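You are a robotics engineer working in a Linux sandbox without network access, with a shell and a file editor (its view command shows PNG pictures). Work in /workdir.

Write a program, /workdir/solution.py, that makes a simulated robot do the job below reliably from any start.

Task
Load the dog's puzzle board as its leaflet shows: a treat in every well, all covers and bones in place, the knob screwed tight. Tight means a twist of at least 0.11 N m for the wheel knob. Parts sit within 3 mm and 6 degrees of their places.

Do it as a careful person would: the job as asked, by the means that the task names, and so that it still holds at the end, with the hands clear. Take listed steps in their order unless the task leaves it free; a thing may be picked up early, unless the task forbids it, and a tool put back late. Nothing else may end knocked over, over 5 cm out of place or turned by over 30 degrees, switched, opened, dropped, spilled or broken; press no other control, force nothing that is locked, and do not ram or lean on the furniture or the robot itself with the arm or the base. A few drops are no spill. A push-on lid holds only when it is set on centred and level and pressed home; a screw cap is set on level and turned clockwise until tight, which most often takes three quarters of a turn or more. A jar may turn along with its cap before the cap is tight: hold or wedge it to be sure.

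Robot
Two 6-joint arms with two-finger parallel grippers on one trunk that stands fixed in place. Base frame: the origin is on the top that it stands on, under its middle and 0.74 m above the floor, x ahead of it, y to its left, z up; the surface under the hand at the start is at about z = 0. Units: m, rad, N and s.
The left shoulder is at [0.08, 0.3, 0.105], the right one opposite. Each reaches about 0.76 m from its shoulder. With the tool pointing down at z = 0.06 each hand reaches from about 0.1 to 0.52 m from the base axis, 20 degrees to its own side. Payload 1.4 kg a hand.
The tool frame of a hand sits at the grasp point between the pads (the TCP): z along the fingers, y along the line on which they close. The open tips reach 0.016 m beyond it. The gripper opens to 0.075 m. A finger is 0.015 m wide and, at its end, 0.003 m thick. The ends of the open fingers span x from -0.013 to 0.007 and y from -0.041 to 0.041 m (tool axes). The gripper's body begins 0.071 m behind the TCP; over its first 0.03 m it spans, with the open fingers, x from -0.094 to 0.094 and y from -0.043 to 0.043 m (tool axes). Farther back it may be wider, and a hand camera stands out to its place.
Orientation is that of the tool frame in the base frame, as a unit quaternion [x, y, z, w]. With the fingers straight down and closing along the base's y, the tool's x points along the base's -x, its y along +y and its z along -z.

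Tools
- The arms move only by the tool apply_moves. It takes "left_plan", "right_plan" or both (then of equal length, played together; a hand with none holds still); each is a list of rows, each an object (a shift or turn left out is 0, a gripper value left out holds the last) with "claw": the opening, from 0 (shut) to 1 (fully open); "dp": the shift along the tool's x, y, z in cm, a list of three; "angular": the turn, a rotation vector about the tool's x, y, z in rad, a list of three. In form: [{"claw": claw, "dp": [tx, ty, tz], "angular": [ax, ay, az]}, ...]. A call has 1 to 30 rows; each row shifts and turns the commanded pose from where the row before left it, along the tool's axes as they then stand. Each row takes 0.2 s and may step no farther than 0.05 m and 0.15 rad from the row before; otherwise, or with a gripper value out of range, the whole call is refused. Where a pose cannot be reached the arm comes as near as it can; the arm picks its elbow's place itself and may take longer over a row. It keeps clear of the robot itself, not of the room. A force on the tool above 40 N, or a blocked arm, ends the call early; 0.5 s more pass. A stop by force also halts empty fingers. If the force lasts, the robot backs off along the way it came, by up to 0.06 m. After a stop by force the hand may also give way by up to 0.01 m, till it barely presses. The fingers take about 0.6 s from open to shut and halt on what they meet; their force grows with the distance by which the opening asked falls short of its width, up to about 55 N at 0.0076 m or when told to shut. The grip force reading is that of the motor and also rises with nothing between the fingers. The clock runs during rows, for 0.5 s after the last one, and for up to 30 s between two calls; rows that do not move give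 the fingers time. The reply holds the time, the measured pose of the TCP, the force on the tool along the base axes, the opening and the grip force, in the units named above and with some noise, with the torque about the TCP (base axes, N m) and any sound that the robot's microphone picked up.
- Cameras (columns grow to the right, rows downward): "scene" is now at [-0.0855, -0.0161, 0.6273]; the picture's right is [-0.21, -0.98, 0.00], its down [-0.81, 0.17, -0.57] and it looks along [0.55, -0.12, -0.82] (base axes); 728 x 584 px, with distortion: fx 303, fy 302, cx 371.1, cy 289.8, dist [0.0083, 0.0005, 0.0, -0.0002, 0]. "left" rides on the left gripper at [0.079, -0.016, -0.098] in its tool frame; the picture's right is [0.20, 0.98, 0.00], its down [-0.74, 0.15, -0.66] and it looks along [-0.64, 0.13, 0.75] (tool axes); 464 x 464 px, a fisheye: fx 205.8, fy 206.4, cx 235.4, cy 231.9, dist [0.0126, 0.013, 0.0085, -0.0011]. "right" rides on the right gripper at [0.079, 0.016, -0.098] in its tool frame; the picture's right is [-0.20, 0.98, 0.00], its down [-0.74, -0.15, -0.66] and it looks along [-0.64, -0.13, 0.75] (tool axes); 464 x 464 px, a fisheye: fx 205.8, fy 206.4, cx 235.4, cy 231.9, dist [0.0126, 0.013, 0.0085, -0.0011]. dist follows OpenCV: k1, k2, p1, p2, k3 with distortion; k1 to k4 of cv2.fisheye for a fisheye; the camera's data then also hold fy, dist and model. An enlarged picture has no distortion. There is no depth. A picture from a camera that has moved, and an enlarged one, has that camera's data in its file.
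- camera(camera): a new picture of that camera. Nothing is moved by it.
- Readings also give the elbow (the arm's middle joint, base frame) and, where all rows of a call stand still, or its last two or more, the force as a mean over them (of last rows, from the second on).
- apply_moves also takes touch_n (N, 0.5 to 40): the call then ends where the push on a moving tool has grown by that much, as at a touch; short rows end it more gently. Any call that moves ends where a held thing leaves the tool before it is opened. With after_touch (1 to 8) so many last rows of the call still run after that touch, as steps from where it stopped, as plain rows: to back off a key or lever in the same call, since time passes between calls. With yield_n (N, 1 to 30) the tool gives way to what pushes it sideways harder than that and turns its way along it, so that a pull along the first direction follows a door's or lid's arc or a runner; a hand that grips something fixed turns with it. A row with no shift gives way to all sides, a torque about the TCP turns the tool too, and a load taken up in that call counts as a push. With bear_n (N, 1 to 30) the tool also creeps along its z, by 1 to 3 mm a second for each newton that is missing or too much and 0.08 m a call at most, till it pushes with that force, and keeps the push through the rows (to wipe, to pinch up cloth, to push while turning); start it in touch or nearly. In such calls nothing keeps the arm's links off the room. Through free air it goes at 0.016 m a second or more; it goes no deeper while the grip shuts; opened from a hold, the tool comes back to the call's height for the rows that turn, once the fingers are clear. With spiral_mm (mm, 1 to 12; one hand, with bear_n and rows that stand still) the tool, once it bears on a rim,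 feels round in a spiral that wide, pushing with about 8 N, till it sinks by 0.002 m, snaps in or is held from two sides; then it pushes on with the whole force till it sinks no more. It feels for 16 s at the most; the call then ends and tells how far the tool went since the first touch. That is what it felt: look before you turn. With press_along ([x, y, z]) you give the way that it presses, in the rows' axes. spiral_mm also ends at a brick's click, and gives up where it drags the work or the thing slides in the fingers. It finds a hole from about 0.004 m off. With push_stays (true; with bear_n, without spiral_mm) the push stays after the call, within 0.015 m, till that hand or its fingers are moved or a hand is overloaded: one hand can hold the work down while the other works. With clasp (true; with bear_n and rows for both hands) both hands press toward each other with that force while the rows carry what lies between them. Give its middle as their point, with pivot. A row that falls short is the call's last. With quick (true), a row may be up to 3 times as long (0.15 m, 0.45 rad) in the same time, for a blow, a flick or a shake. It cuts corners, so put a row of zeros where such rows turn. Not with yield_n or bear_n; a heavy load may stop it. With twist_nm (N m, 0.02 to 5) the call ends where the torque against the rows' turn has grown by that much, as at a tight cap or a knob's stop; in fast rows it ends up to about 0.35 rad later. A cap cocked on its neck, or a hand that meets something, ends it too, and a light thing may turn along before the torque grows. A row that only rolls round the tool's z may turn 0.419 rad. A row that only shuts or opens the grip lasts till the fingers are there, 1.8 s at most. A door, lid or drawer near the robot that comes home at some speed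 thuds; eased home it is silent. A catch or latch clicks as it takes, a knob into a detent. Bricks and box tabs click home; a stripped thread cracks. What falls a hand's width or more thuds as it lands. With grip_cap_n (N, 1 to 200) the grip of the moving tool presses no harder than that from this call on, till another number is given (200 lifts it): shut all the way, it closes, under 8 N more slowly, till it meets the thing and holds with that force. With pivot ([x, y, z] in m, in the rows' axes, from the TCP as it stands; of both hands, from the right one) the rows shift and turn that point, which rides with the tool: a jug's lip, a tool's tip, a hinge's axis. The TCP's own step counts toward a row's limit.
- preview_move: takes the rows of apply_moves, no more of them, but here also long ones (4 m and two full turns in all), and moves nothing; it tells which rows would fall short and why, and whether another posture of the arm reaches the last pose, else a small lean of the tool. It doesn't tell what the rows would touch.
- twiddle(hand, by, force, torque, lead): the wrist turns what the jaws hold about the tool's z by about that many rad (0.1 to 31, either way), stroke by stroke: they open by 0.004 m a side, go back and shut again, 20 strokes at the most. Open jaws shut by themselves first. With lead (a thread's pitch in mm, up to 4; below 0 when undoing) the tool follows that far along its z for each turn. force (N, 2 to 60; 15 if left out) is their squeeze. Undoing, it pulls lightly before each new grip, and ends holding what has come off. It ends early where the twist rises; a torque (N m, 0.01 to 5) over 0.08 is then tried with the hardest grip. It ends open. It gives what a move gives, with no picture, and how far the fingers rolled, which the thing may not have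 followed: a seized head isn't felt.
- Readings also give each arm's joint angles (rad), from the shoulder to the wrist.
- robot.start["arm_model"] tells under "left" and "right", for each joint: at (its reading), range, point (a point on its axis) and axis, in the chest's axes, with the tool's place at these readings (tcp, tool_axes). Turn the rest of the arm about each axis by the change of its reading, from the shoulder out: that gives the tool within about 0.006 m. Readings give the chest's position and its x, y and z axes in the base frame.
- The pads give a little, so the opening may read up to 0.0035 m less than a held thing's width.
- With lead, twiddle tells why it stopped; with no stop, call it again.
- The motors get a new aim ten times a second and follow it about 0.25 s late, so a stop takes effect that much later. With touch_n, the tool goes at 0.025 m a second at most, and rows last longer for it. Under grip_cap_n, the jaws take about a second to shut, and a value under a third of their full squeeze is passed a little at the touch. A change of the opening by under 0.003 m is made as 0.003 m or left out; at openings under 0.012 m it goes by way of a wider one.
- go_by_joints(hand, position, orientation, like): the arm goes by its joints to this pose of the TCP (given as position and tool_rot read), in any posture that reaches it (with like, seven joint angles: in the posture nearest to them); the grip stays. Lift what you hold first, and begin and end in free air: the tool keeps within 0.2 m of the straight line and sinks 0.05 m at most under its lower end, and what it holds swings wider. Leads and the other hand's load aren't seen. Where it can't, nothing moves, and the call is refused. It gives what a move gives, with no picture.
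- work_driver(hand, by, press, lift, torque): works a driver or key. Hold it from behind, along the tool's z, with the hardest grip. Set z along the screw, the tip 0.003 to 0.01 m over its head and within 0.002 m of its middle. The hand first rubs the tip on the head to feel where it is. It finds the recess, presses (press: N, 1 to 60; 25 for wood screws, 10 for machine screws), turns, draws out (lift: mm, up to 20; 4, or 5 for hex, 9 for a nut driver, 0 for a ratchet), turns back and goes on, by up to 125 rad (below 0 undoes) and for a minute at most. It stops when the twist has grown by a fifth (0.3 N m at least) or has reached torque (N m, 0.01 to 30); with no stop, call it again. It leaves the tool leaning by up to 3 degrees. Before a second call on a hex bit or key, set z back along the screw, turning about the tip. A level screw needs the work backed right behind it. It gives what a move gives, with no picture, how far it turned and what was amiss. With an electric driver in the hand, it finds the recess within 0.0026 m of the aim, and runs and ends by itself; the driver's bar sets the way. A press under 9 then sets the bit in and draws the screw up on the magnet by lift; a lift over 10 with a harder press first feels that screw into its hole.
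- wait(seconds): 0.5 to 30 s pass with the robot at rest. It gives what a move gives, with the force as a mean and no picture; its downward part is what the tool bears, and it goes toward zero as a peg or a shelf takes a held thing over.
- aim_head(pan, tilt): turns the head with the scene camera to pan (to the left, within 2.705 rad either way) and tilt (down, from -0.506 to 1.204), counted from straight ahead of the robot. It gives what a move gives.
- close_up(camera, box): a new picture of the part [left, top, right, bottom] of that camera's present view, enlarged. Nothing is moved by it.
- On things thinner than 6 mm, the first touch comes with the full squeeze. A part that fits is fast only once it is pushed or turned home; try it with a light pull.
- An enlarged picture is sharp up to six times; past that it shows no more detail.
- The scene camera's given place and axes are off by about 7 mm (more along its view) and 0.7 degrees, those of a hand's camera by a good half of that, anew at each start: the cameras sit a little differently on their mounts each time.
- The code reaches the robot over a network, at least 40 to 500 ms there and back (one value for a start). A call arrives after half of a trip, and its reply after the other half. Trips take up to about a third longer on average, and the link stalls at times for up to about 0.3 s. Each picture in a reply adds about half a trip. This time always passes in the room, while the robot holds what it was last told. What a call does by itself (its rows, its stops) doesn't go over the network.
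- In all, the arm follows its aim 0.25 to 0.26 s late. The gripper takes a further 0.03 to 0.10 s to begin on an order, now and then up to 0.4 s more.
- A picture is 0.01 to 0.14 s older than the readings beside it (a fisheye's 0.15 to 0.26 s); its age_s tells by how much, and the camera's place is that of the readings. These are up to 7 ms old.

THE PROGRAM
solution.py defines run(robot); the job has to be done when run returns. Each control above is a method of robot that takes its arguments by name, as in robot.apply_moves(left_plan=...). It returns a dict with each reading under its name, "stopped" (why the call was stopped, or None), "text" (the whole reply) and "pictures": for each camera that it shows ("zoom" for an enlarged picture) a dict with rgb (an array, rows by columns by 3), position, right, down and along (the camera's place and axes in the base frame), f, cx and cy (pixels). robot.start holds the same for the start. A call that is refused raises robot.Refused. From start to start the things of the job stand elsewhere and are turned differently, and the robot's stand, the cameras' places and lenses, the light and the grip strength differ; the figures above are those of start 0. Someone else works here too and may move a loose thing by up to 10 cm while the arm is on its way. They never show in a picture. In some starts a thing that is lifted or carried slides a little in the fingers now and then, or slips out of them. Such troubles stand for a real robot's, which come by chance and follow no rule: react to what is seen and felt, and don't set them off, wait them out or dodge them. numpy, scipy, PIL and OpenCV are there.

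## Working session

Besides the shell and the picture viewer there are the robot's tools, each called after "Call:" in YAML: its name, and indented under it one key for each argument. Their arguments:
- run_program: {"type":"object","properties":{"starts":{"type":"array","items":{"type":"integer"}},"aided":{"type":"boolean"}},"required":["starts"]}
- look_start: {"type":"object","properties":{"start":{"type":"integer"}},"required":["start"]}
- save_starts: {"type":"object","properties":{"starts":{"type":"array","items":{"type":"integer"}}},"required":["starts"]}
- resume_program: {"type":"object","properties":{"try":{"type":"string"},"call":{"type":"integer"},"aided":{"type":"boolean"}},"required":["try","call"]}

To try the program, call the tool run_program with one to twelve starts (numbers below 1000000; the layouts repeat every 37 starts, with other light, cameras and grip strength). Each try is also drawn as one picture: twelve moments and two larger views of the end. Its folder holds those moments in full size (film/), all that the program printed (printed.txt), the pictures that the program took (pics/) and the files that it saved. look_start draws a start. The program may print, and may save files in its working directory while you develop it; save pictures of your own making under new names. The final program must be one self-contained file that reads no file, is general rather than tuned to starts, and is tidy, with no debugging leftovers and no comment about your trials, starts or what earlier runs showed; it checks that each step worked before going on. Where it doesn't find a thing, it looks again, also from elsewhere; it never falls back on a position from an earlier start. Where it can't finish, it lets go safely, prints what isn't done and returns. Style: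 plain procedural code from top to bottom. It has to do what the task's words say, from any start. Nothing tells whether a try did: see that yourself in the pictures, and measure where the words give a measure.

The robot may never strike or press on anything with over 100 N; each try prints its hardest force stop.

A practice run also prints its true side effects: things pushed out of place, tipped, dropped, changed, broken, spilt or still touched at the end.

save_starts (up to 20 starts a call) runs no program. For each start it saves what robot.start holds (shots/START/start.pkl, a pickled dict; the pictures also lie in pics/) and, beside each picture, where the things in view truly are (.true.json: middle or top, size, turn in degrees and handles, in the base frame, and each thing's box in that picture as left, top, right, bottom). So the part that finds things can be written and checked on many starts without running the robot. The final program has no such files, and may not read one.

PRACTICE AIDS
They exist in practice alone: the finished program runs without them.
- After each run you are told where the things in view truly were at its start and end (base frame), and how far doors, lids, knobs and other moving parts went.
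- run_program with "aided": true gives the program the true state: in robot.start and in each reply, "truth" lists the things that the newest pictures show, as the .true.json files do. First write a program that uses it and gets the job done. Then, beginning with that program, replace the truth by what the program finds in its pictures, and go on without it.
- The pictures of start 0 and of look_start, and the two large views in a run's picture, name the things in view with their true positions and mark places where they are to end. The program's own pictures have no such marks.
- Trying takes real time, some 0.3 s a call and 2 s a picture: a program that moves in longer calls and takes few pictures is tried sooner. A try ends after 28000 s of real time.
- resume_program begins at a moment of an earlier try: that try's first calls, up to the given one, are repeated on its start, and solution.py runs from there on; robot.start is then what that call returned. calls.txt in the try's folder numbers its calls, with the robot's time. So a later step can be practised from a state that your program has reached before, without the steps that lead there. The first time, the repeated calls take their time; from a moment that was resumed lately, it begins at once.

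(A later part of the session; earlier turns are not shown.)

```bash
cd /workdir && cat src/c_motion.py src/d_look.py
```

```text
# ---------------------------------------------------------------- what is in the way

def finger(side, opening):
    """Points on a finger in the tool's frame."""
    return np.array([(x, side * (opening / MM / 2 + y), z) for z, x_from, x_to, thick in FINGER
                     for x in np.linspace(x_from, x_to, 4) for y in (0, thick)]) * MM


def hand_points(hand, opening):
    """Points on the hand in the tool's frame, and the extra room that each has to stand for."""
    fingers = np.vstack([finger(side, opening) for side in (-1, 1)])
    body = np.vstack([box(np.linspace(-94, 10, 6), np.linspace(-43, 43, 5), [-71]), box([-94], (-43, 43), [-105]),
                      box((40, 62, 79, 95), np.array([-17, 0, 17]) - 16 * SIDE[hand], (-76, -115)),
                      box((-84, -4), (-40, 40), (-166, -240))]) * MM
    return np.vstack([fingers, body]), np.r_[np.zeros(len(fingers)), np.full(len(body), 12 * MM)]


def ground(S, xy, margin=0.0):
    """The height of table, tray and board at places in the base frame."""
    height = np.maximum(BOARD_TOP + relief(local(S['board'], xy), margin), 0)
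    beyond = (abs(local(S['tray'], xy)) - TRAY_HALF).max(-1) - margin
    return np.maximum(height, np.where(beyond > 0, 0, np.where(beyond > -12 * MM - 2 * margin, TRAY_RIM, TRAY_FLOOR)))


def skyline(S, xy, margin, skip=None):
    """The height of all known things but the part skip, each taken as wider by margin."""
    height = ground(S, xy, margin)
    for part in S['parts']:
        if part is not skip:
            shape = PARTS[part['kind']]
            T = part['pose']
            off = distance(xy, T[:2, 3]) - margin
            steps = [(shape['radius'], shape['height'])]
            if part['kind'] in ('wheel', 'slider'):
                steps = [(shape['radius'], 9 * MM), (shape['width'] / 2, shape['height'])]
            for radius, top in steps:
                height = np.where(off < radius, np.maximum(height, T[2, 3] + top), height)
    return height


def intrusion(S, hand, points):
    """For each set of points, how deep it reaches over other people's things or into the robot's own room."""
    xy, z = points[..., :2], points[..., 2]
    cells = (xy - [MAP_X[0], MAP_Y[0]]) / MAP_CELL
    strange = sample(S['clutter'], cells[..., ::-1]) + 15 * MM
    other = FOOT['left' if hand == 'right' else 'right']
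    parked = 0.075 - np.hypot(np.maximum(xy[..., 0] - np.where(z > 0.3, 0.28, other[0]), 0), xy[..., 1] - other[1])
    own = 0.065 - distance(xy, FOOT[hand])
    mast = 0.05 - np.hypot(xy[..., 0] - 0.01 + 0.2 * z, xy[..., 1])
    return np.maximum(np.max([strange, 3 * parked, 3 * own, 3 * mast], 0).max(-1), 0)


def wall_gap(S, hand, q, points):
    """For each posture, with its points on the hand, how far hand and elbow stay from the table's two ends."""
    elbow = 0.02 + 0.264 * np.sin(q[:, 1]) - 0.06 * np.maximum(np.cos(q[:, 1] + q[:, 2]), 0) - 0.045
    corners = FOOT[hand][1] + (elbow * np.sin(q[:, 0]))[:, None] + np.cos(q[:, :1]) * [-0.045, 0.045]
    y = np.hstack([corners, points[..., 1]])
    return np.minimum(y - S['walls'][0], S['walls'][1] - y).min(1)


def spread_out(tools, points):
    """The points, given in the tool's frame, at each of many tool poses."""
    return points @ np.swapaxes(tools[:, :3, :3], 1, 2) + tools[:, None, :3, 3]


def strain(S, hand, tools, opening, rise, skip=None, caution=1.0):
    """How awkward each of many tool poses is, with a lift by rise; inf where it can't be had."""
    offsets = S['errors'][hand][:6]
    q = backward(hand, tools)
    room = np.minimum(joint_room(q - offsets), joint_room(backward(hand, raised(tools, rise)) - offsets))
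    able = room > 0.06 * caution
    cost = np.where(able, 8 * np.maximum(0.2 - room, 0), np.inf)
    if able.any():
        points, extra = hand_points(hand, opening)
        points = spread_out(tools[able], points)
        for margin, price in ((1.5 * MM * caution, np.inf if caution == 1 else 5), (4 * MM, 0.7), (9 * MM, 0.5)):
            gap = points[..., 2] - skyline(S, points[..., :2], margin + extra, skip) - extra / 2
            cost[able] += np.where(gap.min(1) < 1 * MM, price, 0)
        depth = intrusion(S, hand, points)
        gap = wall_gap(S, hand, q[able], points)
        cost[able] += np.where((depth > 0.06) | (gap < 8 * MM * caution), np.inf, depth / (6 * MM) + 3 * ramp(gap, 0.03, 0))
    return cost


# ---------------------------------------------------------------- moving an arm

def order(S, control, **arguments):
    """Gives the robot an order and keeps its readings. Tells whether it ran to its end."""
    S['now'] = getattr(S['robot'], control)(**arguments)
    if S['now']['stopped']: log('   STOPPED', control, S['now']['time_s'], S['now']['stopped'])  #DBG
    if 'sound' in S['now']['text'] or 'heard' in S['now']['text']: log('   TEXT', [l for l in S['now']['text'].split('\n') if 'sound' in l or 'heard' in l])  #DBG
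    S['calls'] = S.get('calls', 0) + 1  #DBG
    return not S['now']['stopped']


def reading(S, hand):
    return pose(Rotation.from_quat(S['now'][hand + '_tool_rot']).as_matrix(), S['now'][hand + '_position'])


def joints_now(S, hand):
    return backward(hand, reading(S, hand))


def tool_now(S, hand):
    return true_tool(hand, S['errors'][hand], joints_now(S, hand))


def jaws(S, hand, opening, force=200):
    """Opens or shuts the fingers and gives the width at which they stand."""
    rows = [{'claw': float(np.clip(opening / FULL_OPENING, 0, 1))}, {'dp': [0, 0, 0]}]
    order(S, 'apply_moves', grip_cap_n=force, **{hand + '_plan': rows})
    return S['now'][hand + '_grip_width']


def follow(S, hand, path, opening=None, **options):
    """Takes the arm through a list of joint readings, a row for each, and lets it come to rest."""
    poses = [reading(S, hand)] + [forward(hand, q) for q in path]
    rows = []
    for before, after in zip(poses, poses[1:]):
        step = untwist(inv(before) @ after)
        pieces = int(max(np.linalg.norm(step[:3]) / 0.048, np.linalg.norm(step[3:]) / 0.145)) + 1
        for k in range(pieces):
            turned = twist(step * k / pieces)[:3, :3]
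            rows.append({'dp': (100 * step[:3] @ turned / pieces).tolist(), 'angular': (step[3:] / pieces).tolist()})
    rows += [{'dp': [0, 0, 0]}, {'dp': [0, 0, 0]}]
    if opening is not None:
        rows[0]['claw'] = float(min(opening / FULL_OPENING, 1))
    return all(order(S, 'apply_moves', **{hand + '_plan': rows[k:k + 30]}, **options) for k in range(0, len(rows), 30))


def straight(S, hand, T, pace=10 * MM, **options):
    """Moves the tool in a straight line to the pose T, by pace a row."""
    start = tool_now(S, hand)
    step = untwist(inv(start) @ T)
    count = int(max(np.linalg.norm(step[:3]) / pace, np.linalg.norm(step[3:]) / 0.1)) + 1
    path = [joints_for(S, hand, start @ twist(step * (k + 1) / count)) for k in range(count)]
    return follow(S, hand, [np.clip(q, JOINT_LOW, JOINT_HIGH) for q in path], **options)


def settle(S, hand, T, within=0.7 * MM, tries=4):
    """Moves the tool to the pose T and takes out what the joints' friction leaves."""
    for _ in range(tries):
        if not straight(S, hand, T):
            return False
        now = tool_now(S, hand)
        log('      settle', (now[:3, 3] - T[:3, 3]) / MM, untwist(inv(T) @ now)[3:] / DEG)  #DBG
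        if apart(now, T) < within and abs(now[2, 3] - T[2, 3]) < max(within, 1 * MM):
            break
    return True


def through(hand, corners):
    """Joint readings, a row apart, that lead gently from each of a list of postures to the next."""
    path = []
    for a, b in zip(corners, corners[1:]):
        poses = [forward(hand, q) for q in np.linspace(a, b, 5)]
        steps = np.array([untwist(inv(A) @ B) for A, B in zip(poses, poses[1:])])
        count = int(5 * max(np.linalg.norm(steps[:, :3], axis=1).max() / 0.045,
                            np.linalg.norm(steps[:, 3:], axis=1).max() / 0.14)) + 1
        t = np.arange(1, count + 1) / count
        path += [a + (b - a) * share for share in t - 0.04 * np.sin(2 * np.pi * t)]
    return path


def above(S, hand, T, height):
    """The joint readings that put the tool that high over the pose T, leaning outward where they must."""
    T = raised(T, height)
    outward = np.arctan2(*(T[1::-1, 3] - FOOT[hand][1::-1]))
    postures = []
    for lean in np.arange(0, 40, 3) * DEG:
        R = rz(outward) @ ry(-lean) @ rz(-outward) @ T[:3, :3]
        postures.append(joints_for(S, hand, pose(R, T[:3, 3])))
        if joint_room(postures[-1]) > 0.03:
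            break
    return np.clip(max(postures, key=joint_room), JOINT_LOW + 0.02, JOINT_HIGH - 0.02)


def lifted(S, hand, q, height):
    """The posture q with the tool brought up to at least that height."""
    T = true_tool(hand, S['errors'][hand], q)
    return q if T[2, 3] >= height else above(S, hand, T, height - T[2, 3])


def travel(S, hand, goal, opening=None):
    """Takes the arm to the joint readings goal, as low as is safe for the hand and what it holds."""
    if S['out'] not in (None, hand):
        park(S, S['out'])
    S['out'] = hand
    part = S['held']
    points, extra = hand_points(hand, opening or S['now'][hand + '_grip_width'])
    if part:
        rim = apply(inv(part['grip']), ring(PARTS[part['kind']]['radius'], count=16))
        points, extra = np.vstack([points, rim]), np.r_[extra, np.full(len(rim), 10 * MM)]
    start = joints_now(S, hand)
    best = (np.inf, None)
    for drawn_in in (0.0, 0.5, 1.0):
        for height in np.arange(0.06, 0.2, 0.015):
            a, b = lifted(S, hand, start, height), lifted(S, hand, goal, height)
            inner = [np.r_[q[0], q[1:4] + drawn_in * (DRAWN_IN - q[1:4]), q[4:]] for q in (a, b)]
            corners = [start]
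            for q in (a, *inner, b, goal):
                if abs(q - corners[-1]).max() > 1e-6:
                    corners.append(q)
            postures = np.vstack([np.linspace(p, q, int(abs(q - p).max() / 0.08) + 2)
                                  for p, q in zip(corners, corners[1:] or corners)])
            swept = spread_out(np.array([true_tool(hand, S['errors'][hand], q, np.full(4, 1.0)) for q in postures]), points)
            gap = swept[..., 2] - np.maximum(skyline(S, swept[..., :2], 12 * MM + extra, part), PARTS['cup']['height'])
            shortfall = np.maximum(18 * MM - gap.min(1), 0) + intrusion(S, hand, swept)
            shortfall += 3 * np.maximum(20 * MM - wall_gap(S, hand, postures, swept), 0)
            unavoidable = np.maximum(shortfall[0] - 5 * MM * np.arange(len(postures)),
                                     shortfall[-1] - 5 * MM * np.arange(len(postures))[::-1])
            risk = np.maximum(shortfall - np.maximum(unavoidable, 0), 0).max()
            cost = risk + 0.02 * height + 0.004 * drawn_in
            if cost < best[0]:
                best = (cost, corners, risk, height, drawn_in)
            if risk == 0:
                break
        if best[2] == 0:
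            break
    log('    travel', hand, 'risk', best[2] / MM, 'height', best[3], 'in', best[4])  #DBG
    done = follow(S, hand, through(hand, best[1]), opening)
    log('      miss', (reading(S, hand)[:3, 3] - forward(hand, goal)[:3, 3]) / MM, (joints_now(S, hand) - goal) / DEG)  #DBG
    return done


def park(S, hand):
    """Draws the arm up, out of the other arm's way and out of the head camera's view."""
    S['out'] = None
    for _ in range(3):
        start = joints_now(S, hand)
        if abs(start - PARKED).max() < 0.08:
            break
        follow(S, hand, through(hand, [start, lifted(S, hand, start, 0.14), np.r_[start[0], RAISED[1:]], RAISED, PARKED]))


# ---------------------------------------------------------------- looking

def photograph(S, camera, points=None):
    """A camera's picture or, with points, an enlarged one that just holds them."""
    robot = S['robot']
    eye, fingers = S.get('head'), []
    if camera in HANDS:
        tool = tool_now(S, camera)
        eye = tool @ mount(camera, S['errors'][camera])
        leeway = box((-3, 3), (-3, 3), (-3, 3))[:, None] * MM
        fingers = [apply(tool, (finger(side, S['now'][camera + '_grip_width']) + leeway).reshape(-1, 3)) for side in (-1, 1)]
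    if points is None:
        raw = robot.camera(camera=camera)['pictures'][camera]
    else:
        lens = S['lenses'][camera]
        size = np.array(lens['rgb'].shape[1::-1])
        uv = project(lens, apply(inv(eye), points))
        half = np.clip((np.ptp(uv, axis=0) / size).max(), 0.14, 0.7) * size / 2
        middle = np.clip((uv.max(0) + uv.min(0)) / 2, half, size - half)
        raw = robot.close_up(camera=camera, box=[int(v) for v in (*(middle - half), *(middle + half))])['pictures']['zoom']
    pic = develop(raw, S['gains'][camera], eye, fingers)
    if fingers: pic.update(hand=camera, opening=S['now'][camera + '_grip_width'], tool=tool)  #DBG
    S['pics'] = S.get('pics', 0) + 1; pic['n'] = S['pics']  #DBG
    if S['board'] is not None:
        pic['board_pose'] = S['board']
        pic['uncovered'] = 1 - shadow(pic, [apply(part['pose'], solid) for part in S['parts']
                                            for solid in SOLIDS[part['kind']]])
    return pic


def envelope(kind, T, margin):
    """Points round a part at the pose T."""
    shape = PARTS[kind]
    return apply(T, np.vstack([ring(shape['radius'] + margin, z, count=12) for z in (0, shape['height'])]))


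def slab(T, half, low, high):
    return apply(T, box((-half[0], half[0]), (-half[1], half[1]), (low, high)))


def move_board(S, T):
    """Notes where the board now lies, and with it all that is in place on it."""
    S['board'] = upright(T[:2, 3], BOARD_TOP, yaw_of(T))
    for part in S['parts']:
        if part['place']:
            part['pose'] = S['board'] @ part['place']['rest']


def best_alignment(pic, guesses, spread, reaches):
    """Of some guesses at the board's pose in the camera, the one that fits best once refined, and how well."""
    best = (None, 0.0)
    for guess in guesses:
        T, fitting, wanted = align([pic], board_edges, guess, guess, spread, np.eye(4), reaches)
        if fitting / max(wanted, 150) > best[1]:
            best = (T, fitting / max(wanted, 150))
    return best


def board_from_head(S):
    """The board's pose in the head camera's frame, or None."""
    pic = photograph(S, 'scene')
    spots = [spot_slab(pic, 2 * colour(pic, 'board') - colour(pic, 'wood'), BOARD_HALF, BOARD_TOP)]
    for spot in spots + ([S['board']] if S['board'] is not None else []):
        zoom = photograph(S, 'scene', slab(spot, BOARD_HALF + 0.025, -BOARD_TOP, POST_TOP))
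        zoom.pop('uncovered', None)
        guesses = [guess for turn in (0, np.pi) for askew in (-3 * DEG, 0, 3 * DEG) for guess in
                   board_guesses(zoom, inv(zoom['pose']) @ spot @ upright((0, 0), 0, turn + askew), 1.5 * DEG, 0.25 * DEG)[:1]]
        T, fit = best_alignment(zoom, guesses, np.array([0.02, 0.02, 0.015, DEG, DEG, 5 * DEG]), (10, 6, 4, 3, 2, 2))
        log('  board from head', fit); keep(S, 'headboard', zoom, board=T)  #DBG
        if fit > 0.5:
            return T
    return None


def board_from_hand(S, pics, near):
    """The board's pose as a hand's pictures show it, truest at the pose near in its frame; or None."""
    eye = pics[0]['pose']
    prior = inv(eye) @ S['board']
    spread = np.array([0.01, 0.01, 1.5 * MM, 0.3 * DEG, 0.3 * DEG, 3 * DEG])
    T, fitting, wanted = align(pics[:1], board_edges, prior, prior, spread, near, (7, 4, 2.5, 2))
    if fitting < max(0.55 * wanted, 40):
        log('      board search', fitting, wanted)  #DBG
        T, _ = best_alignment(pics[0], board_guesses(pics[0], prior, 7 * DEG, DEG), 2 * spread, (10, 6, 4, 2.5))
        if T is None:
            return None
    T, fitting, wanted = align(pics, board_edges, T, prior, spread, near, (3, 2, 2))
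    log('      board', fitting, wanted, untwist(inv(prior @ near) @ T @ near) / np.repeat([MM, DEG], 3))  #DBG
    keep(S, 'handboard', pics[0], board=T)  #DBG
    if fitting < max(0.55 * wanted, 40):
        return None
    move_board(S, eye @ T)
    return eye @ T


def loose_parts(S, camera, pic, kind, near, count, reach=None):
    """The poses of up to count loose parts of a kind that a picture shows, within reach of the place near."""
    shape = PARTS[kind]
    xs, ys = (MAP_X, MAP_Y) if reach is None else [(at - reach - shape['radius'], at + reach + shape['radius']) for at in near]
    spots = []
    for level in (0.0, BOARD_TOP):
        for score, xy in spot_parts(pic, kind, level, xs, ys):
            z = ground(S, xy[None], 0.5 * shape['radius'])[0]
            on_board = (abs(local(S['board'], xy)) < BOARD_HALF).all()
            taken = any(part['place'] and part['kind'] == kind and distance(xy, part['pose'][:2, 3]) < 1.3 * shape['radius']
                        for part in S['parts'])
            if on_board == (level > 0) and not taken:
                on_tray = kind == 'treat' and (z > 0 or on_board)
                spots.append((score + 0.5 * on_tray - distance(xy, near) * (0.4 if reach is None else 6), xy, z))
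    found = []
    for _, xy, z in sorted(spots, key=lambda spot: -spot[0])[:count + 4]:
        if len(found) < count and all(distance(xy, T[:2, 3]) > shape['radius'] for T in found):
            zoom = photograph(S, camera, envelope(kind, upright(xy, z), 12 * MM))
            T, fit = fit_standing(zoom, kind, xy, z)
            log('    spot', kind, camera, xy / MM, z / MM, 'fit', fit, versus(S, kind, T)); keep(S, 'spot', zoom, kind=kind, T=T, fit=fit)  #DBG
            if fit > GOOD_FIT:
                found.append(upright(T[:2, 3], T[2, 3], yaw_of(T)))
    return found


def new_part(kind, T):
    return dict(kind=kind, pose=T, place=None, grip=None)


def map_clutter(S, pic):
    """Maps how deep each spot of the table lies inside anything that is no thing of the job."""
    known = [slab(S['board'], BOARD_HALF + 5 * MM, -BOARD_TOP, 0), slab(S['tray'], TRAY_HALF + 10 * MM, 0, TRAY_RIM)]
    known += [envelope(part['kind'], part['pose'], 5 * MM) for part in S['parts']]
    bare, places = from_above(pic, np.maximum(colour(pic, 'table'), shadow(pic, known)), 0.0, MAP_CELL)
    strange = cv2.morphologyEx(np.uint8(bare < 0.5), cv2.MORPH_CLOSE, np.ones((3, 3)))
    strange = cv2.morphologyEx(strange, cv2.MORPH_OPEN, np.ones((3, 3))) > 0
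    sideways = places[0, :, 1]
    open_top = sideways[(~strange)[(places[:, 0, 0] > 0.2) & (places[:, 0, 0] < 0.55)].mean(0) > 0.25]
    S['walls'] = (min(open_top.min(), -0.385), max(open_top.max(), 0.385))
    regions = ndimage.label(~strange)[0]
    strange |= np.bincount(regions.ravel())[regions] * MAP_CELL ** 2 < 0.03
    strange &= (places[..., 0] > 0.17) | (abs(places[..., 1]) > 0.38)
    S['clutter'] = (ndimage.distance_transform_edt(strange) - ndimage.distance_transform_edt(~strange)) * MAP_CELL
    log('  walls', S['walls']); keep(S, 'map', pic, clutter=S['clutter'], known=known)  #DBG


def survey(S, trusted=None):
    """Looks over the table with the head camera; the part trusted has just been seen from nearer."""
    if S['out']:
        park(S, S['out'])
    T = board_from_head(S)
    if T is None and S['board'] is None:
        raise Unfinished('the board was not found')
    if T is not None:
        move_board(S, S['head'] @ T)
    pic = photograph(S, 'scene')
    S['tray'] = raised(spot_slab(pic, colour(pic, 'bone'), TRAY_HALF, TRAY_RIM), -TRAY_RIM)
    log('  survey board', versus(S, 'board', S['board']), 'tray', S['tray'][:2, 3] / MM, yaw_of(S['tray']) / DEG)  #DBG
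    S['parts'] = [part for part in S['parts'] if part['place'] or part is S['held'] or part is trusted]
    for kind, shape in PARTS.items():
        kept = [part for part in S['parts'] if part['kind'] == kind]
        again = trusted is not None and trusted['kind'] == kind
        if len(kept) < shape['count']:
            found = loose_parts(S, 'scene', pic, kind, S['board'][:2, 3], shape['count'] - len(kept) + again)
            found = [T for T in found if not again or apart(T, trusted['pose']) > 1.5 * shape['radius']]
            S['parts'] += [new_part(kind, T) for T in found[:shape['count'] - len(kept)]]
    map_clutter(S, pic)
    log('  survey found', {kind: sum(p['kind'] == kind for p in S['parts']) for kind in PARTS})  #DBG


def search(S, kind):
    """Looks for a loose part of that kind from the head and then with each hand, all over its reach."""
    survey(S)
    for hand in HANDS:
        for swing in np.array([0, -35, -70, 35, 70]) * DEG * SIDE[hand]:
            for radius in (0.22, 0.42):
                if any(part['kind'] == kind and not part['place'] for part in S['parts']):
                    return
                T = pose(rz(swing) @ ry(np.pi - 10 * DEG), FOOT[hand] + rz(swing) @ [radius, 0, 0.04])
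                if strain(S, hand, T[None], FULL_OPENING, 0)[0] < 3:
                    travel(S, hand, joints_for(S, hand, T), FULL_OPENING)
                    found = loose_parts(S, hand, photograph(S, hand), kind, T[:2, 3], 1, 0.2)
                    S['parts'] += [new_part(kind, T) for T in found]


# ---------------------------------------------------------------- learning the arms' errors

def viewpoints(S, hand, count):
    """Safe and widely different postures in which the hand's camera has a good view of the board."""
    dice = S['dice']
    tools = np.array([pose(rz(yaw) @ ry(np.pi - 25 * DEG * tilt) @ rx(15 * DEG * side),
                           [*(S['board'][:2, 3] + 0.3 * np.array([x, y])), 0.145 + 0.02 * z])
                      for yaw, (x, y, z, tilt, side) in zip(dice.uniform(-np.pi, np.pi, 4000), dice.uniform(-1, 1, (4000, 5)))])
    tools = tools[joint_room(backward(hand, tools)) > 0.12]
    tools = tools[strain(S, hand, raised(tools, -0.04), FULL_OPENING, 0.04) < 1.2]
    seen = spread_out(np.linalg.inv(tools @ mount(hand, ERRORS_MEAN)), apply(S['board'], BOARD_POINTS[::5]))
    away = np.linalg.norm(seen, axis=2)
    clear = (seen[..., 2] > 0.6 * away) & (seen[..., 1] < 0.1 * away)
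    view = (clear * ramp(away, 0.45, 0.25)).mean(1)
    postures = backward(hand, tools[np.argsort(-view)[:max(len(view) // 3, count)]])
    chosen = list(postures[:1])
    while 0 < len(chosen) < min(count, len(postures)):
        gaps = np.linalg.norm((postures[:, None] - np.array(chosen)) * [1.5, 1, 1, 1.5, 3, 0.7], axis=2).min(1)
        chosen.append(postures[gaps.argmax()])
    log('  viewpoints', hand, len(view), np.sort(view)[[-1, -max(len(view) // 3, 1)]])  #DBG
    return chosen


def fit_errors(S, hands, views):
    """Finds the errors of these arms, and the board's place, that best explain the views."""
    board = S['board']
    size = len(ERRORS_MEAN)

    def unpack(x):
        errors = {hand: ERRORS_MEAN + ERRORS_SPREAD * x[3 + k * size:3 + (k + 1) * size] for k, hand in enumerate(hands)}
        return errors, board @ upright(0.01 * x[:2], 0, DEG * x[2])

    def misfits(x):
        errors, placed = unpack(x)
        gaps = np.array([untwist(inv(placed @ eye) @ true_tool(hand, errors[hand], q, load) @ mount(hand, errors[hand]))
                         for hand, q, load, eye in views]) / np.repeat([0.5 * MM, 0.12 * DEG], 3)
        return gaps / (1 + (gaps ** 2).mean(1, keepdims=True) / 9) ** 0.25

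    start = np.concatenate([np.zeros(3)] + [(S['errors'][hand] - ERRORS_MEAN) / ERRORS_SPREAD for hand in hands])
    x = least_squares(lambda x: np.r_[x, misfits(x).ravel()], start, method='lm', ftol=1e-3).x
    errors, placed = unpack(x)
    S['errors'].update(errors)
    move_board(S, placed)
    return np.sqrt((misfits(x) ** 2).mean(1))


def board_views(S, hand):
    """Looks at the board from many postures, learning on the way. Stops early if it is missed twice running."""
    views, missed = [], 0
    for posture in viewpoints(S, hand, 14):
        travel(S, hand, np.clip(posture - S['errors'][hand][:6], JOINT_LOW, JOINT_HIGH), FULL_OPENING)
        pic = photograph(S, hand)
        guesses = board_guesses(pic, inv(pic['pose']) @ S['board'], (10 if len(views) < 3 else 5) * DEG, DEG)
        T, fit = best_alignment(pic, guesses, np.repeat([0.03, 5 * DEG], 3), (14, 10, 7, 5, 3, 2, 2))
        log('   view', hand, posture, 'fit', fit, T is not None and untwist(inv(S['board'] @ inv(T)) @ pic['pose']) / np.repeat([MM, DEG], 3)); keep(S, 'calib', pic, board=T)  #DBG
        missed = 0 if fit > 0.6 else missed + 1
        if not missed:
            q = joints_now(S, hand)
            views.append((hand, q, loads(hand, q), inv(T)))
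            fit_errors(S, [hand], views)
        if len(views) == 10 or missed == 2:
            break
    park(S, hand)
    return views


def calibrate(S):
    """Learns each arm's errors from views of the board, and the head camera's from the board's place."""
    views = {}
    seen = board_from_head(S)
    for _ in range(7):
        hand = next(hand for hand in HANDS if hand not in views)
        S['errors'][hand] = ERRORS_MEAN.copy()
        views[hand] = board_views(S, hand)
        before, seen = seen, board_from_head(S)
        corners = [slab(T, BOARD_HALF, 0, 0)[:, :2] for T in (before, seen) if T is not None]
        if len(corners) < 2 or abs(corners[0] - corners[1]).max() > 3 * MM:
            views = {}
            survey(S)
        elif len(views[hand]) < 6:
            del views[hand]
            move_board(S, S['head'] @ seen)
        elif len(views) == len(HANDS):
            misfit = fit_errors(S, HANDS, views['left'] + views['right'])
            log('  calibrated', misfit, versus(S, 'board', S['board'])); [log('   ', h, S['errors'][h][:6] / DEG, S['errors'][h][17:20] / MM) for h in HANDS]  #DBG
            S['head'] = S['board'] @ inv(seen)
            return
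    raise Unfinished('the hand cameras could not measure the board')
```

```bash
cd /workdir && cat src/e_task.py
```

```text
# ---------------------------------------------------------------- planning

TILTS = np.array([0, 8, -8, 16, -16, 23, -23, 29, -29, 35, -35]) * DEG
TURN_STEP = 10 * DEG
TURNS = np.arange(36) * TURN_STEP
LOOK = 45 * MM
FINGER_GAP = 7 * MM
PAD = np.array([-1 * MM, 0, FINGER_END - 4 * MM])


def places():
    """Where the parts go, in the leaflet's order and the board's frame.

    A part is lined up at the height hover to within play, let go at release, and ends at rest."""
    def place(kind, name, xy, z, play, hover=3 * MM, rest=None):
        release = upright(xy, z)
        return dict(kind=kind, name=name, release=release, rest=release if rest is None else rest, hover=hover, play=play)

    found = [place('treat', f'treat {k + 1}', well, (-1.5 * MM if k < 3 else -RECESS - 1.5 * MM), 1.2 * MM,
                   rest=upright(well, -depth)) for k, (well, depth) in enumerate(WELLS)]
    found.append(place('wheel', 'wheel', POST, 0.0, 0.35 * MM, POST_TOP + 2.5 * MM))
    found.append(place('knob', 'knob', POST, KNOB_ON, 0.4 * MM, POST_TOP + 2.5 * MM, upright(POST, KNOB_HOME)))
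    found += [place('cup', f'cup {k + 1}', seat, -RECESS, 0.35 * MM) for k, seat in enumerate(SEATS)]
    found += [place('slider', f'slider {k + 1}', (x, TRACK_MOUTH), -RECESS, 0.45 * MM, rest=upright((x, TRACK_END), -RECESS))
              for k, x in enumerate(TRACKS)]
    found += [place('bone', f'bone {k + 1}', (x, TRACK_MOUTH), -RECESS, 0.6 * MM) for k, x in enumerate(TRACKS)]
    return found


def turned(T, angle):
    return T @ upright((0, 0), 0, angle)


def grips(kind):
    """The tool's poses in a part's frame with which it may be gripped, by tilt and by turn."""
    table = np.zeros((len(TILTS), len(TURNS), 4, 4))
    for i, tilt in enumerate(TILTS):
        height = PARTS[kind]['tip'] + 4 * MM * np.cos(tilt) + 7 * MM * abs(np.sin(tilt))
        for k, turn in enumerate(TURNS):
            R = rz(turn) @ ry(np.pi - tilt)
            pad = [0, -15 * MM * np.sin(turn) if kind == 'bone' else 0, height]
            table[i, k] = pose(R, pad - R @ PAD)
    return table


GRIPS = {kind: grips(kind) for kind in PARTS}


def grip_width(kind, grip):
    """What the fingers hold; a bone is taken end to end or across the two lobes at one end."""
    return 39 * MM if kind == 'bone' and abs(grip[0, 1]) > 0.7 else PARTS[kind]['width']


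def like_turns(kind):
    """The turns, in steps, that leave a part the same."""
    return np.arange(0, len(TURNS), max(round(PARTS[kind]['period'] / TURN_STEP), 1))


def clearing(kind):
    """How far the fingers rise from their grip on a part until they are clear of it."""
    return PARTS[kind]['height'] - PARTS[kind]['tip'] + 4 * MM


def grip_strain(S, hand, part, T, gap=FINGER_GAP, rise=0.0):
    """The strain of each grip on a part at the pose T, by tilt and by turn."""
    kind = part['kind']
    cost = strain(S, hand, (T @ GRIPS[kind]).reshape(-1, 4, 4), PARTS[kind]['width'] + 2 * gap,
                  max(rise, clearing(kind)), part)
    cost = cost.reshape(len(TILTS), len(TURNS))
    if kind == 'bone':
        cost += np.where(abs(np.sin(2 * TURNS)) > 0.01, np.inf, 1.5 * abs(np.sin(TURNS)))
    return cost


def place_strain(S, hand, part, place):
    """The strain of each grip at a place, with all that has to be done there."""
    cost = grip_strain(S, hand, part, S['board'] @ place['release'], 3 * MM, place['hover'] - place['release'][2, 3])
    if part['kind'] == 'slider':
        cost = np.maximum(cost, grip_strain(S, hand, part, S['board'] @ place['rest'], 3 * MM))
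    if part['kind'] == 'knob':
        cost = np.max([np.roll(cost, k, 1) for k in range(7)], 0)
    return cost


def best_grip(kind, taking, giving):
    """The least strain of a carry between two poses with these strains, and the grip that has it."""
    total = taking + np.min([np.roll(giving, -k, 1) for k in like_turns(kind)], 0) + (TILTS[:, None] / (14 * DEG)) ** 2
    i, k = np.unravel_index(total.argmin(), total.shape)
    return total[i, k], GRIPS[kind][i, k]


def free_spots(S, part):
    """Level, empty places where a part can be set down for a while, those amid the arms first."""
    shape = PARTS[part['kind']]
    if part['kind'] == 'treat':
        xy = apply(S['board'], box(np.arange(-145, 150, 10), np.arange(-65, 66, 13), [0]) * MM)[:, :2]
        z, room = BOARD_TOP, shape['radius'] + 3 * MM
    else:
        xy = box(np.arange(0.15, 0.5, 0.02), np.arange(-0.44, 0.45, 0.02), [0])[:, :2]
        z, room = 0.0, shape['radius'] + 20 * MM
    around = xy[:, None] + np.vstack([ring(r, count=16) for r in np.linspace(0, room, 4)])[:, :2]
    free = (abs(skyline(S, around, 0.0, part) - z) < 0.5 * MM).all(1)
    free &= sample(S['clutter'], ((around - [MAP_X[0], MAP_Y[0]]) / MAP_CELL)[..., ::-1]).max(1) < 0
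    xy = xy[free]
    spots = []
    for k in np.argsort(distance(xy, (0.2, 0.0))):
        if len(spots) < 12 and all(distance(xy[k], T[:2, 3]) > (0.03 if z else 0.07) for T in spots):
            spots.append(upright(xy[k], z))
    return spots


def plan(S, part, place):
    """The strain, hand and grip of the best way to a place, and the spot of a stop on the way if it needs one."""
    kind = part['kind']
    taking = {hand: grip_strain(S, hand, part, part['pose']) for hand in HANDS}
    giving = {hand: place_strain(S, hand, part, place) for hand in HANDS}
    best = min(((*best_grip(kind, taking[hand], giving[hand]), hand, None) for hand in HANDS), key=lambda way: way[0])
    stop_price = 3.0 + 3.0 * part.get('stops', 0)
    for spot in free_spots(S, part) if best[0] > stop_price else []:
        tables = None
        for k in range(0, round(PARTS[kind]['period'] / TURN_STEP) or 1, 3):
            if tables is None or kind == 'bone':
                there = {hand: grip_strain(S, hand, part, turned(spot, TURNS[k])) for hand in HANDS}
                tables = there
            else:
                there = {hand: np.roll(tables[hand], -k, 1) for hand in HANDS}
            onward = min(best_grip(kind, there[hand], giving[hand])[0] for hand in HANDS)
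            for hand in HANDS:
                cost, grip = best_grip(kind, taking[hand], there[hand])
                if cost + onward + stop_price < best[0]:
                    best = (cost + onward + stop_price, grip, hand, turned(spot, TURNS[k]))
    return best


def best_turn(S, hand, part, poses):
    """Of the turns that leave the held part the same, the one that suits the hand best at these poses; or None."""
    turns = TURNS[like_turns(part['kind'])]
    opening = part['width'] + 6 * MM
    cost = np.max([strain(S, hand, np.array([turned(T, turn) @ part['grip'] for turn in turns]), opening,
                          clearing(part['kind']), part, 0.4)
                   for T in poses], 0)
    cost = cost + 0.02 * np.array([abs(wrap(yaw_of(poses[0]) + turn - yaw_of(part['pose']))) for turn in turns])
    return turns[cost.argmin()] if np.isfinite(cost.min()) else None


# ---------------------------------------------------------------- picking up and setting down

def withdraw(S, hand, rise):
    """Lifts the tool straight up by rise, and on to the height from which it looks."""
    tool = tool_now(S, hand)
    path = [joints_for(S, hand, raised(tool, share * rise)) for share in (0.15, 0.4, 0.7, 1.0)]
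    path = list(np.clip(path, JOINT_LOW, JOINT_HIGH))
    follow(S, hand, path + list(np.linspace(path[-1], above(S, hand, tool, LOOK), 3)[1:]))


def forget(S, part):
    S['parts'] = [other for other in S['parts'] if other is not part]


def same_way(kind, T, like):
    """The pose T of a part, turned by whole periods so as to lie nearest to the pose like."""
    return turned(T, wrap(yaw_of(T) - yaw_of(like), PARTS[kind]['period']) + yaw_of(like) - yaw_of(T))


def pick_up(S, hand, part, grip):
    """Measures a part from above and from close by, grips and lifts it. Tells whether it is held."""
    kind, expected = part['kind'], part['pose']
    part['width'] = grip_width(kind, grip)
    if not travel(S, hand, above(S, hand, expected @ grip, LOOK), FULL_OPENING):
        return False
    found = loose_parts(S, hand, photograph(S, hand), kind, expected[:2, 3], 1, 0.13)
    if not found:
        forget(S, part)
        return False
    part['pose'] = same_way(kind, found[0], expected)
    if apart(part['pose'], expected) > 15 * MM or abs(wrap(yaw_of(part['pose']) - yaw_of(expected))) > 10 * DEG:
        log('   MOVED', kind, (part['pose'][:3, 3] - expected[:3, 3]) / MM)  #DBG
        survey(S, part)
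        return False

    gripping = part['pose'] @ grip
    straight(S, hand, raised(gripping, clearing(kind)), opening=part['width'] + 2 * FINGER_GAP)
    zoom = photograph(S, hand, envelope(kind, part['pose'], 8 * MM))
    T, fit = fit_standing(zoom, kind, part['pose'][:2, 3], part['pose'][2, 3], 5 * MM, 1 * MM)
    log('    near look', fit, (T[:3, 3] - part['pose'][:3, 3]) / MM, versus(S, kind, T)); keep(S, 'near', zoom, kind=kind, T=T, fit=fit)  #DBG
    held = False
    if fit > GOOD_FIT:
        part['pose'] = same_way(kind, upright(T[:2, 3], T[2, 3], yaw_of(T)), expected)
        gripping = part['pose'] @ grip
        if settle(S, hand, gripping, 1 * MM, 3):
            width = jaws(S, hand, 0, PARTS[kind]['force'])
            held = abs(width - part['width'] + 1 * MM) < 4.5 * MM
            log('    gripped', width / MM, S['now'][hand + '_gripper_force'], held)  #DBG
            if not held:
                jaws(S, hand, part['width'] + 2 * FINGER_GAP)
    if held:
        S['held'] = part
        centred = inv(tool_now(S, hand)) @ part['pose']
        centred[1, 3] = 0
        part['grip'] = inv(centred)
    else:
        part['pose'][2, 3] = expected[2, 3]
    withdraw(S, hand, clearing(kind))
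    return held and holding(S, hand)


def holding(S, hand):
    """Whether the part is still in the fingers; if it is not, it is looked for near where it fell."""
    part = S['held']
    if part is None:
        return False
    part['pose'] = tool_now(S, hand) @ inv(part['grip'])
    if S['now'][hand + '_grip_width'] > 0.6 * part['width'] and 'left' not in str(S['now']['stopped']).replace('left ', ''):
        return True
    log('   LOST', part['kind'], S['now'][hand + '_grip_width'], part['pose'][:3, 3] / MM)  #DBG
    S['held'] = None
    forget(S, part)
    return False


def measure_held(S, hand, zoom):
    """Finds how the part sits in the fingers."""
    part = S['held']
    tool = tool_now(S, hand)
    prior = tool @ inv(part['grip'])
    spin = 3 * DEG if PARTS[part['kind']]['period'] else 0.01 * DEG
    pivot = part['grip'] @ shift(*PAD)
    T, fit = fit_part(zoom, part['kind'], [prior], prior, np.array([1.5 * MM, 1.5 * MM, 0.5 * MM, 0.4 * DEG, 1 * DEG, spin]), pivot, 3 * MM)
    log('      held', fit, untwist(inv(prior @ pivot) @ T @ pivot) / np.repeat([MM, DEG], 3)); keep(S, 'held', zoom, kind=part['kind'], T=T, fit=fit, prior=prior)  #DBG
    if fit > GOOD_FIT:
        part['pose'], part['grip'] = T, inv(T) @ tool
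    return fit > GOOD_FIT


def let_go(S, hand, gap=3 * MM):
    """Opens the fingers a little and lifts them clear."""
    part = S['held']
    part['pose'] = tool_now(S, hand) @ inv(part['grip'])
    S['held'] = None
    jaws(S, hand, part['width'] + 2 * gap)
    withdraw(S, hand, clearing(part['kind']))


def set_down(S, hand, spot):
    """Sets the held part down on a free spot."""
    part = S['held']
    turn = best_turn(S, hand, part, [spot])
    if turn is None:
        return False
    spot = turned(spot, turn)
    travel(S, hand, above(S, hand, spot @ part['grip'], 25 * MM))
    if holding(S, hand):
        measure_held(S, hand, photograph(S, hand, envelope(part['kind'], part['pose'], 10 * MM)))
        settle(S, hand, spot @ part['grip'], 2 * MM, 2)
    if holding(S, hand):
        let_go(S, hand, 5 * MM)
        part['pose'] = upright(part['pose'][:2, 3], spot[2, 3], yaw_of(part['pose']))
        part['stops'] = part.get('stops', 0) + 1
    return True


def put_aside(S, hand):
    """Frees the hand by setting what it holds on any free spot."""
    if S['held'] is not None:
        any(set_down(S, hand, turned(spot, yaw)) for spot in free_spots(S, S['held']) for yaw in TURNS[::9])


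# ---------------------------------------------------------------- fitting a part in

def line_up(S, hand, place, target):
    """Brings the held part right over a pose in the board's frame. Gives the board's pose as last seen, or None."""
    part = S['held']
    over = raised(target, place['hover'] - target[2, 3])
    board = None
    for _ in range(7):
        if not holding(S, hand):
            return None
        both = np.vstack([envelope(part['kind'], T, 8 * MM) for T in (part['pose'], S['board'] @ over)])
        pics = [photograph(S, hand), photograph(S, hand, both)]
        board = board_from_hand(S, pics, target)
        if board is None:
            return None
        measure_held(S, hand, pics[1])
        miss = untwist(inv(board @ over) @ part['pose'])
        log('     miss', miss / np.repeat([MM, DEG], 3))  #DBG
        if np.hypot(*miss[:2]) < place['play'] and abs(miss[2]) < 1.5 * MM and np.linalg.norm(miss[3:]) < 1.5 * DEG:
            break
        if np.hypot(*miss[:2]) > 12 * MM:
            travel(S, hand, above(S, hand, board @ over @ part['grip'], 15 * MM))
        else:
            settle(S, hand, board @ over @ part['grip'], 0.7 * place['play'])
    return board


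def sink(S, hand, T):
    """Lowers the held part to the pose T and tells how far above it it has stayed."""
    part = S['held']
    straight(S, hand, raised(T, -1 * MM) @ part['grip'], 2 * MM)
    left = (inv(T) @ tool_now(S, hand) @ inv(part['grip']))[:3, 3]
    log('     sunk', left / MM, S['now'][hand + '_contact_force'])  #DBG
    return left[2]


def fit_in(S, hand, place):
    """Carries the held part to its place and lowers it in. Gives the pose that it then has, or None."""
    part = S['held']
    for attempt in range(6):
        poses = [place['release']]
        if part['kind'] == 'slider':
            poses.append(place['rest'])
        if part['kind'] == 'knob':
            poses += [turned(place['release'], -turn) for turn in TURNS[1:7]]
        turn = best_turn(S, hand, part, [S['board'] @ T for T in poses])
        if turn is None:
            return None
        target = turned(place['release'], turn)
        over = S['board'] @ raised(target, place['hover'] - target[2, 3])
        if apart(over, part['pose']) > 10 * MM or abs(wrap(yaw_of(over) - yaw_of(part['pose']))) > 5 * DEG:
            travel(S, hand, above(S, hand, over @ part['grip'], 15 * MM))
        board = line_up(S, hand, place, target)
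        if not holding(S, hand):
            return None
        if board is None:
            survey(S)
            part['pose'] = tool_now(S, hand) @ inv(part['grip'])
            continue
        if sink(S, hand, board @ target) < 2 * MM:
            return board @ target if holding(S, hand) else None
        log('   STUCK', place['name'])  #DBG
        straight(S, hand, board @ raised(target, place['hover'] - target[2, 3] + 3 * MM) @ part['grip'])
        if not holding(S, hand):
            return None
    return None


def check(S, hand, place):
    """How a part lies against its place as seen from the hand, as shift and turn; None if it isn't seen there."""
    kind = place['kind']
    pics = [photograph(S, hand), photograph(S, hand, envelope(kind, S['board'] @ place['rest'], 12 * MM))]
    board = board_from_hand(S, pics, place['rest'])
    if board is None:
        return None
    rest = pics[1]['board_pose'] = board
    rest = board @ place['rest']
    spread = np.array([5 * MM, 5 * MM, 0.5 * MM, 0.7 * DEG, 0.7 * DEG, 10 * DEG if PARTS[kind]['period'] else 0.01 * DEG])
    T, fit = fit_part(pics[1], kind, [rest], rest, spread, slack=4 * MM)
    off = untwist(inv(rest) @ T)
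    log('     check', place['name'], fit, off / np.repeat([MM, DEG], 3), versus(S, kind, T)); keep(S, 'check', pics[1], kind=kind, T=T, fit=fit, prior=rest)  #DBG
    return off if fit > GOOD_FIT else None


def sits(place, off):
    play = WELL_RADIUS - PARTS['treat']['radius'] + 1 * MM if place['kind'] == 'treat' else 2.2 * MM
    return off is not None and np.hypot(*off[:2]) < play and abs(off[2]) < 2.5 * MM and np.linalg.norm(off[3:]) < 4 * DEG


def push_home(S, hand, T):
    """Slides the held slider from the pose T in its track's mouth under the rails."""
    part = S['held']
    jaws(S, hand, PARTS['slider']['width'] + 4 * MM)
    jaws(S, hand, 0, 8)
    way = S['board'][:3, 1] * (TRACK_END - TRACK_MOUTH)
    straight(S, hand, shift(*way) @ raised(tool_now(S, hand), -0.7 * MM), 4 * MM)
    log('     pushed', (inv(S['board']) @ tool_now(S, hand) @ inv(part['grip']))[:3, 3] / MM, S['now'][hand + '_contact_force'])  #DBG


def load(S, place):
    """Puts a part in its place and makes sure of it, trying again where that goes wrong."""
    kind = place['kind']
    for _ in range(8):
        checkpoint(S, place['name'])  #DBG
        loose = [part for part in S['parts'] if part['kind'] == kind and not part['place']]
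        if not loose:
            search(S, kind)
            loose = [part for part in S['parts'] if part['kind'] == kind and not part['place']]
        if not loose:
            raise Unfinished(f'no loose {kind} was found')
        (cost, grip, hand, spot), part = min(((plan(S, part, place), part) for part in loose[:3]), key=lambda way: way[0][0])
        log('  plan', hand, cost, 'tilt', (np.pi - lean_of(grip)) / DEG, 'from', part['pose'][:3, 3] / MM, 'via', spot is not None and spot[:3, 3] / MM)  #DBG
        if not np.isfinite(cost):
            raise Unfinished(f'the {kind} is out of reach')
        if not pick_up(S, hand, part, grip):
            continue
        if spot is not None:
            if not set_down(S, hand, spot):
                put_aside(S, hand)
            continue
        T = fit_in(S, hand, place)
        if T is None:
            put_aside(S, hand)
            continue
        if kind == 'slider':
            push_home(S, hand, T)
        if kind == 'knob':
            screw_on(S, hand, T)
        let_go(S, hand)
        part['pose'] = S['board'] @ place['rest']
        if sits(place, check(S, hand, place)):
            part['place'] = place
            return
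        log('   NOT SEATED', place['name'])  #DBG
    raise Unfinished(f'the {place["name"]} would not go in')


def screw_on(S, hand, T):
    pass


def prepare(S):
    """Clears the head camera's view, finds the things and learns the arms' errors."""
    if RESUME: return  #DBG
    robot = S['robot']
    S['lenses'] = robot.start['pictures']
    S['gains'] = {camera: cast_gains(raw) for camera, raw in S['lenses'].items()}
    for hand in HANDS:
        park(S, hand)
    order(S, 'aim_head', pan=0.0, tilt=1.0)
    S['head'] = given_pose(robot.camera(camera='scene')['pictures']['scene'])
    survey(S)
    calibrate(S)
    survey(S)


def run(robot):
    S = dict(robot=robot, now=robot.start, errors={hand: ERRORS_MEAN.copy() for hand in HANDS},
             board=None, parts=[], held=None, out=None, todo=places(), dice=np.random.default_rng(0))
    if RESUME: import zlib, base64; S.update(pickle.loads(zlib.decompress(base64.b64decode(RESUME))))  #DBG
    try:
        prepare(S)
        if STAGE == 'survey': S['todo'] = []  #DBG
        if STAGE == 'noknob': S['todo'] = [p for p in S['todo'] if p['kind'] != 'knob']  #DBG
        while S['todo']:
            load(S, S['todo'][0])
            S['todo'].pop(0)
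    except (Unfinished, robot.Refused) as reason:
        log('UNFINISHED', reason)  #DBG
        print(f'Not done: {", ".join(place["name"] for place in S["todo"])} ({reason}).')
    if S['out']:
        park(S, S['out'])
    log('END', S['now']['time_s'], time.process_time())  #DBG
```

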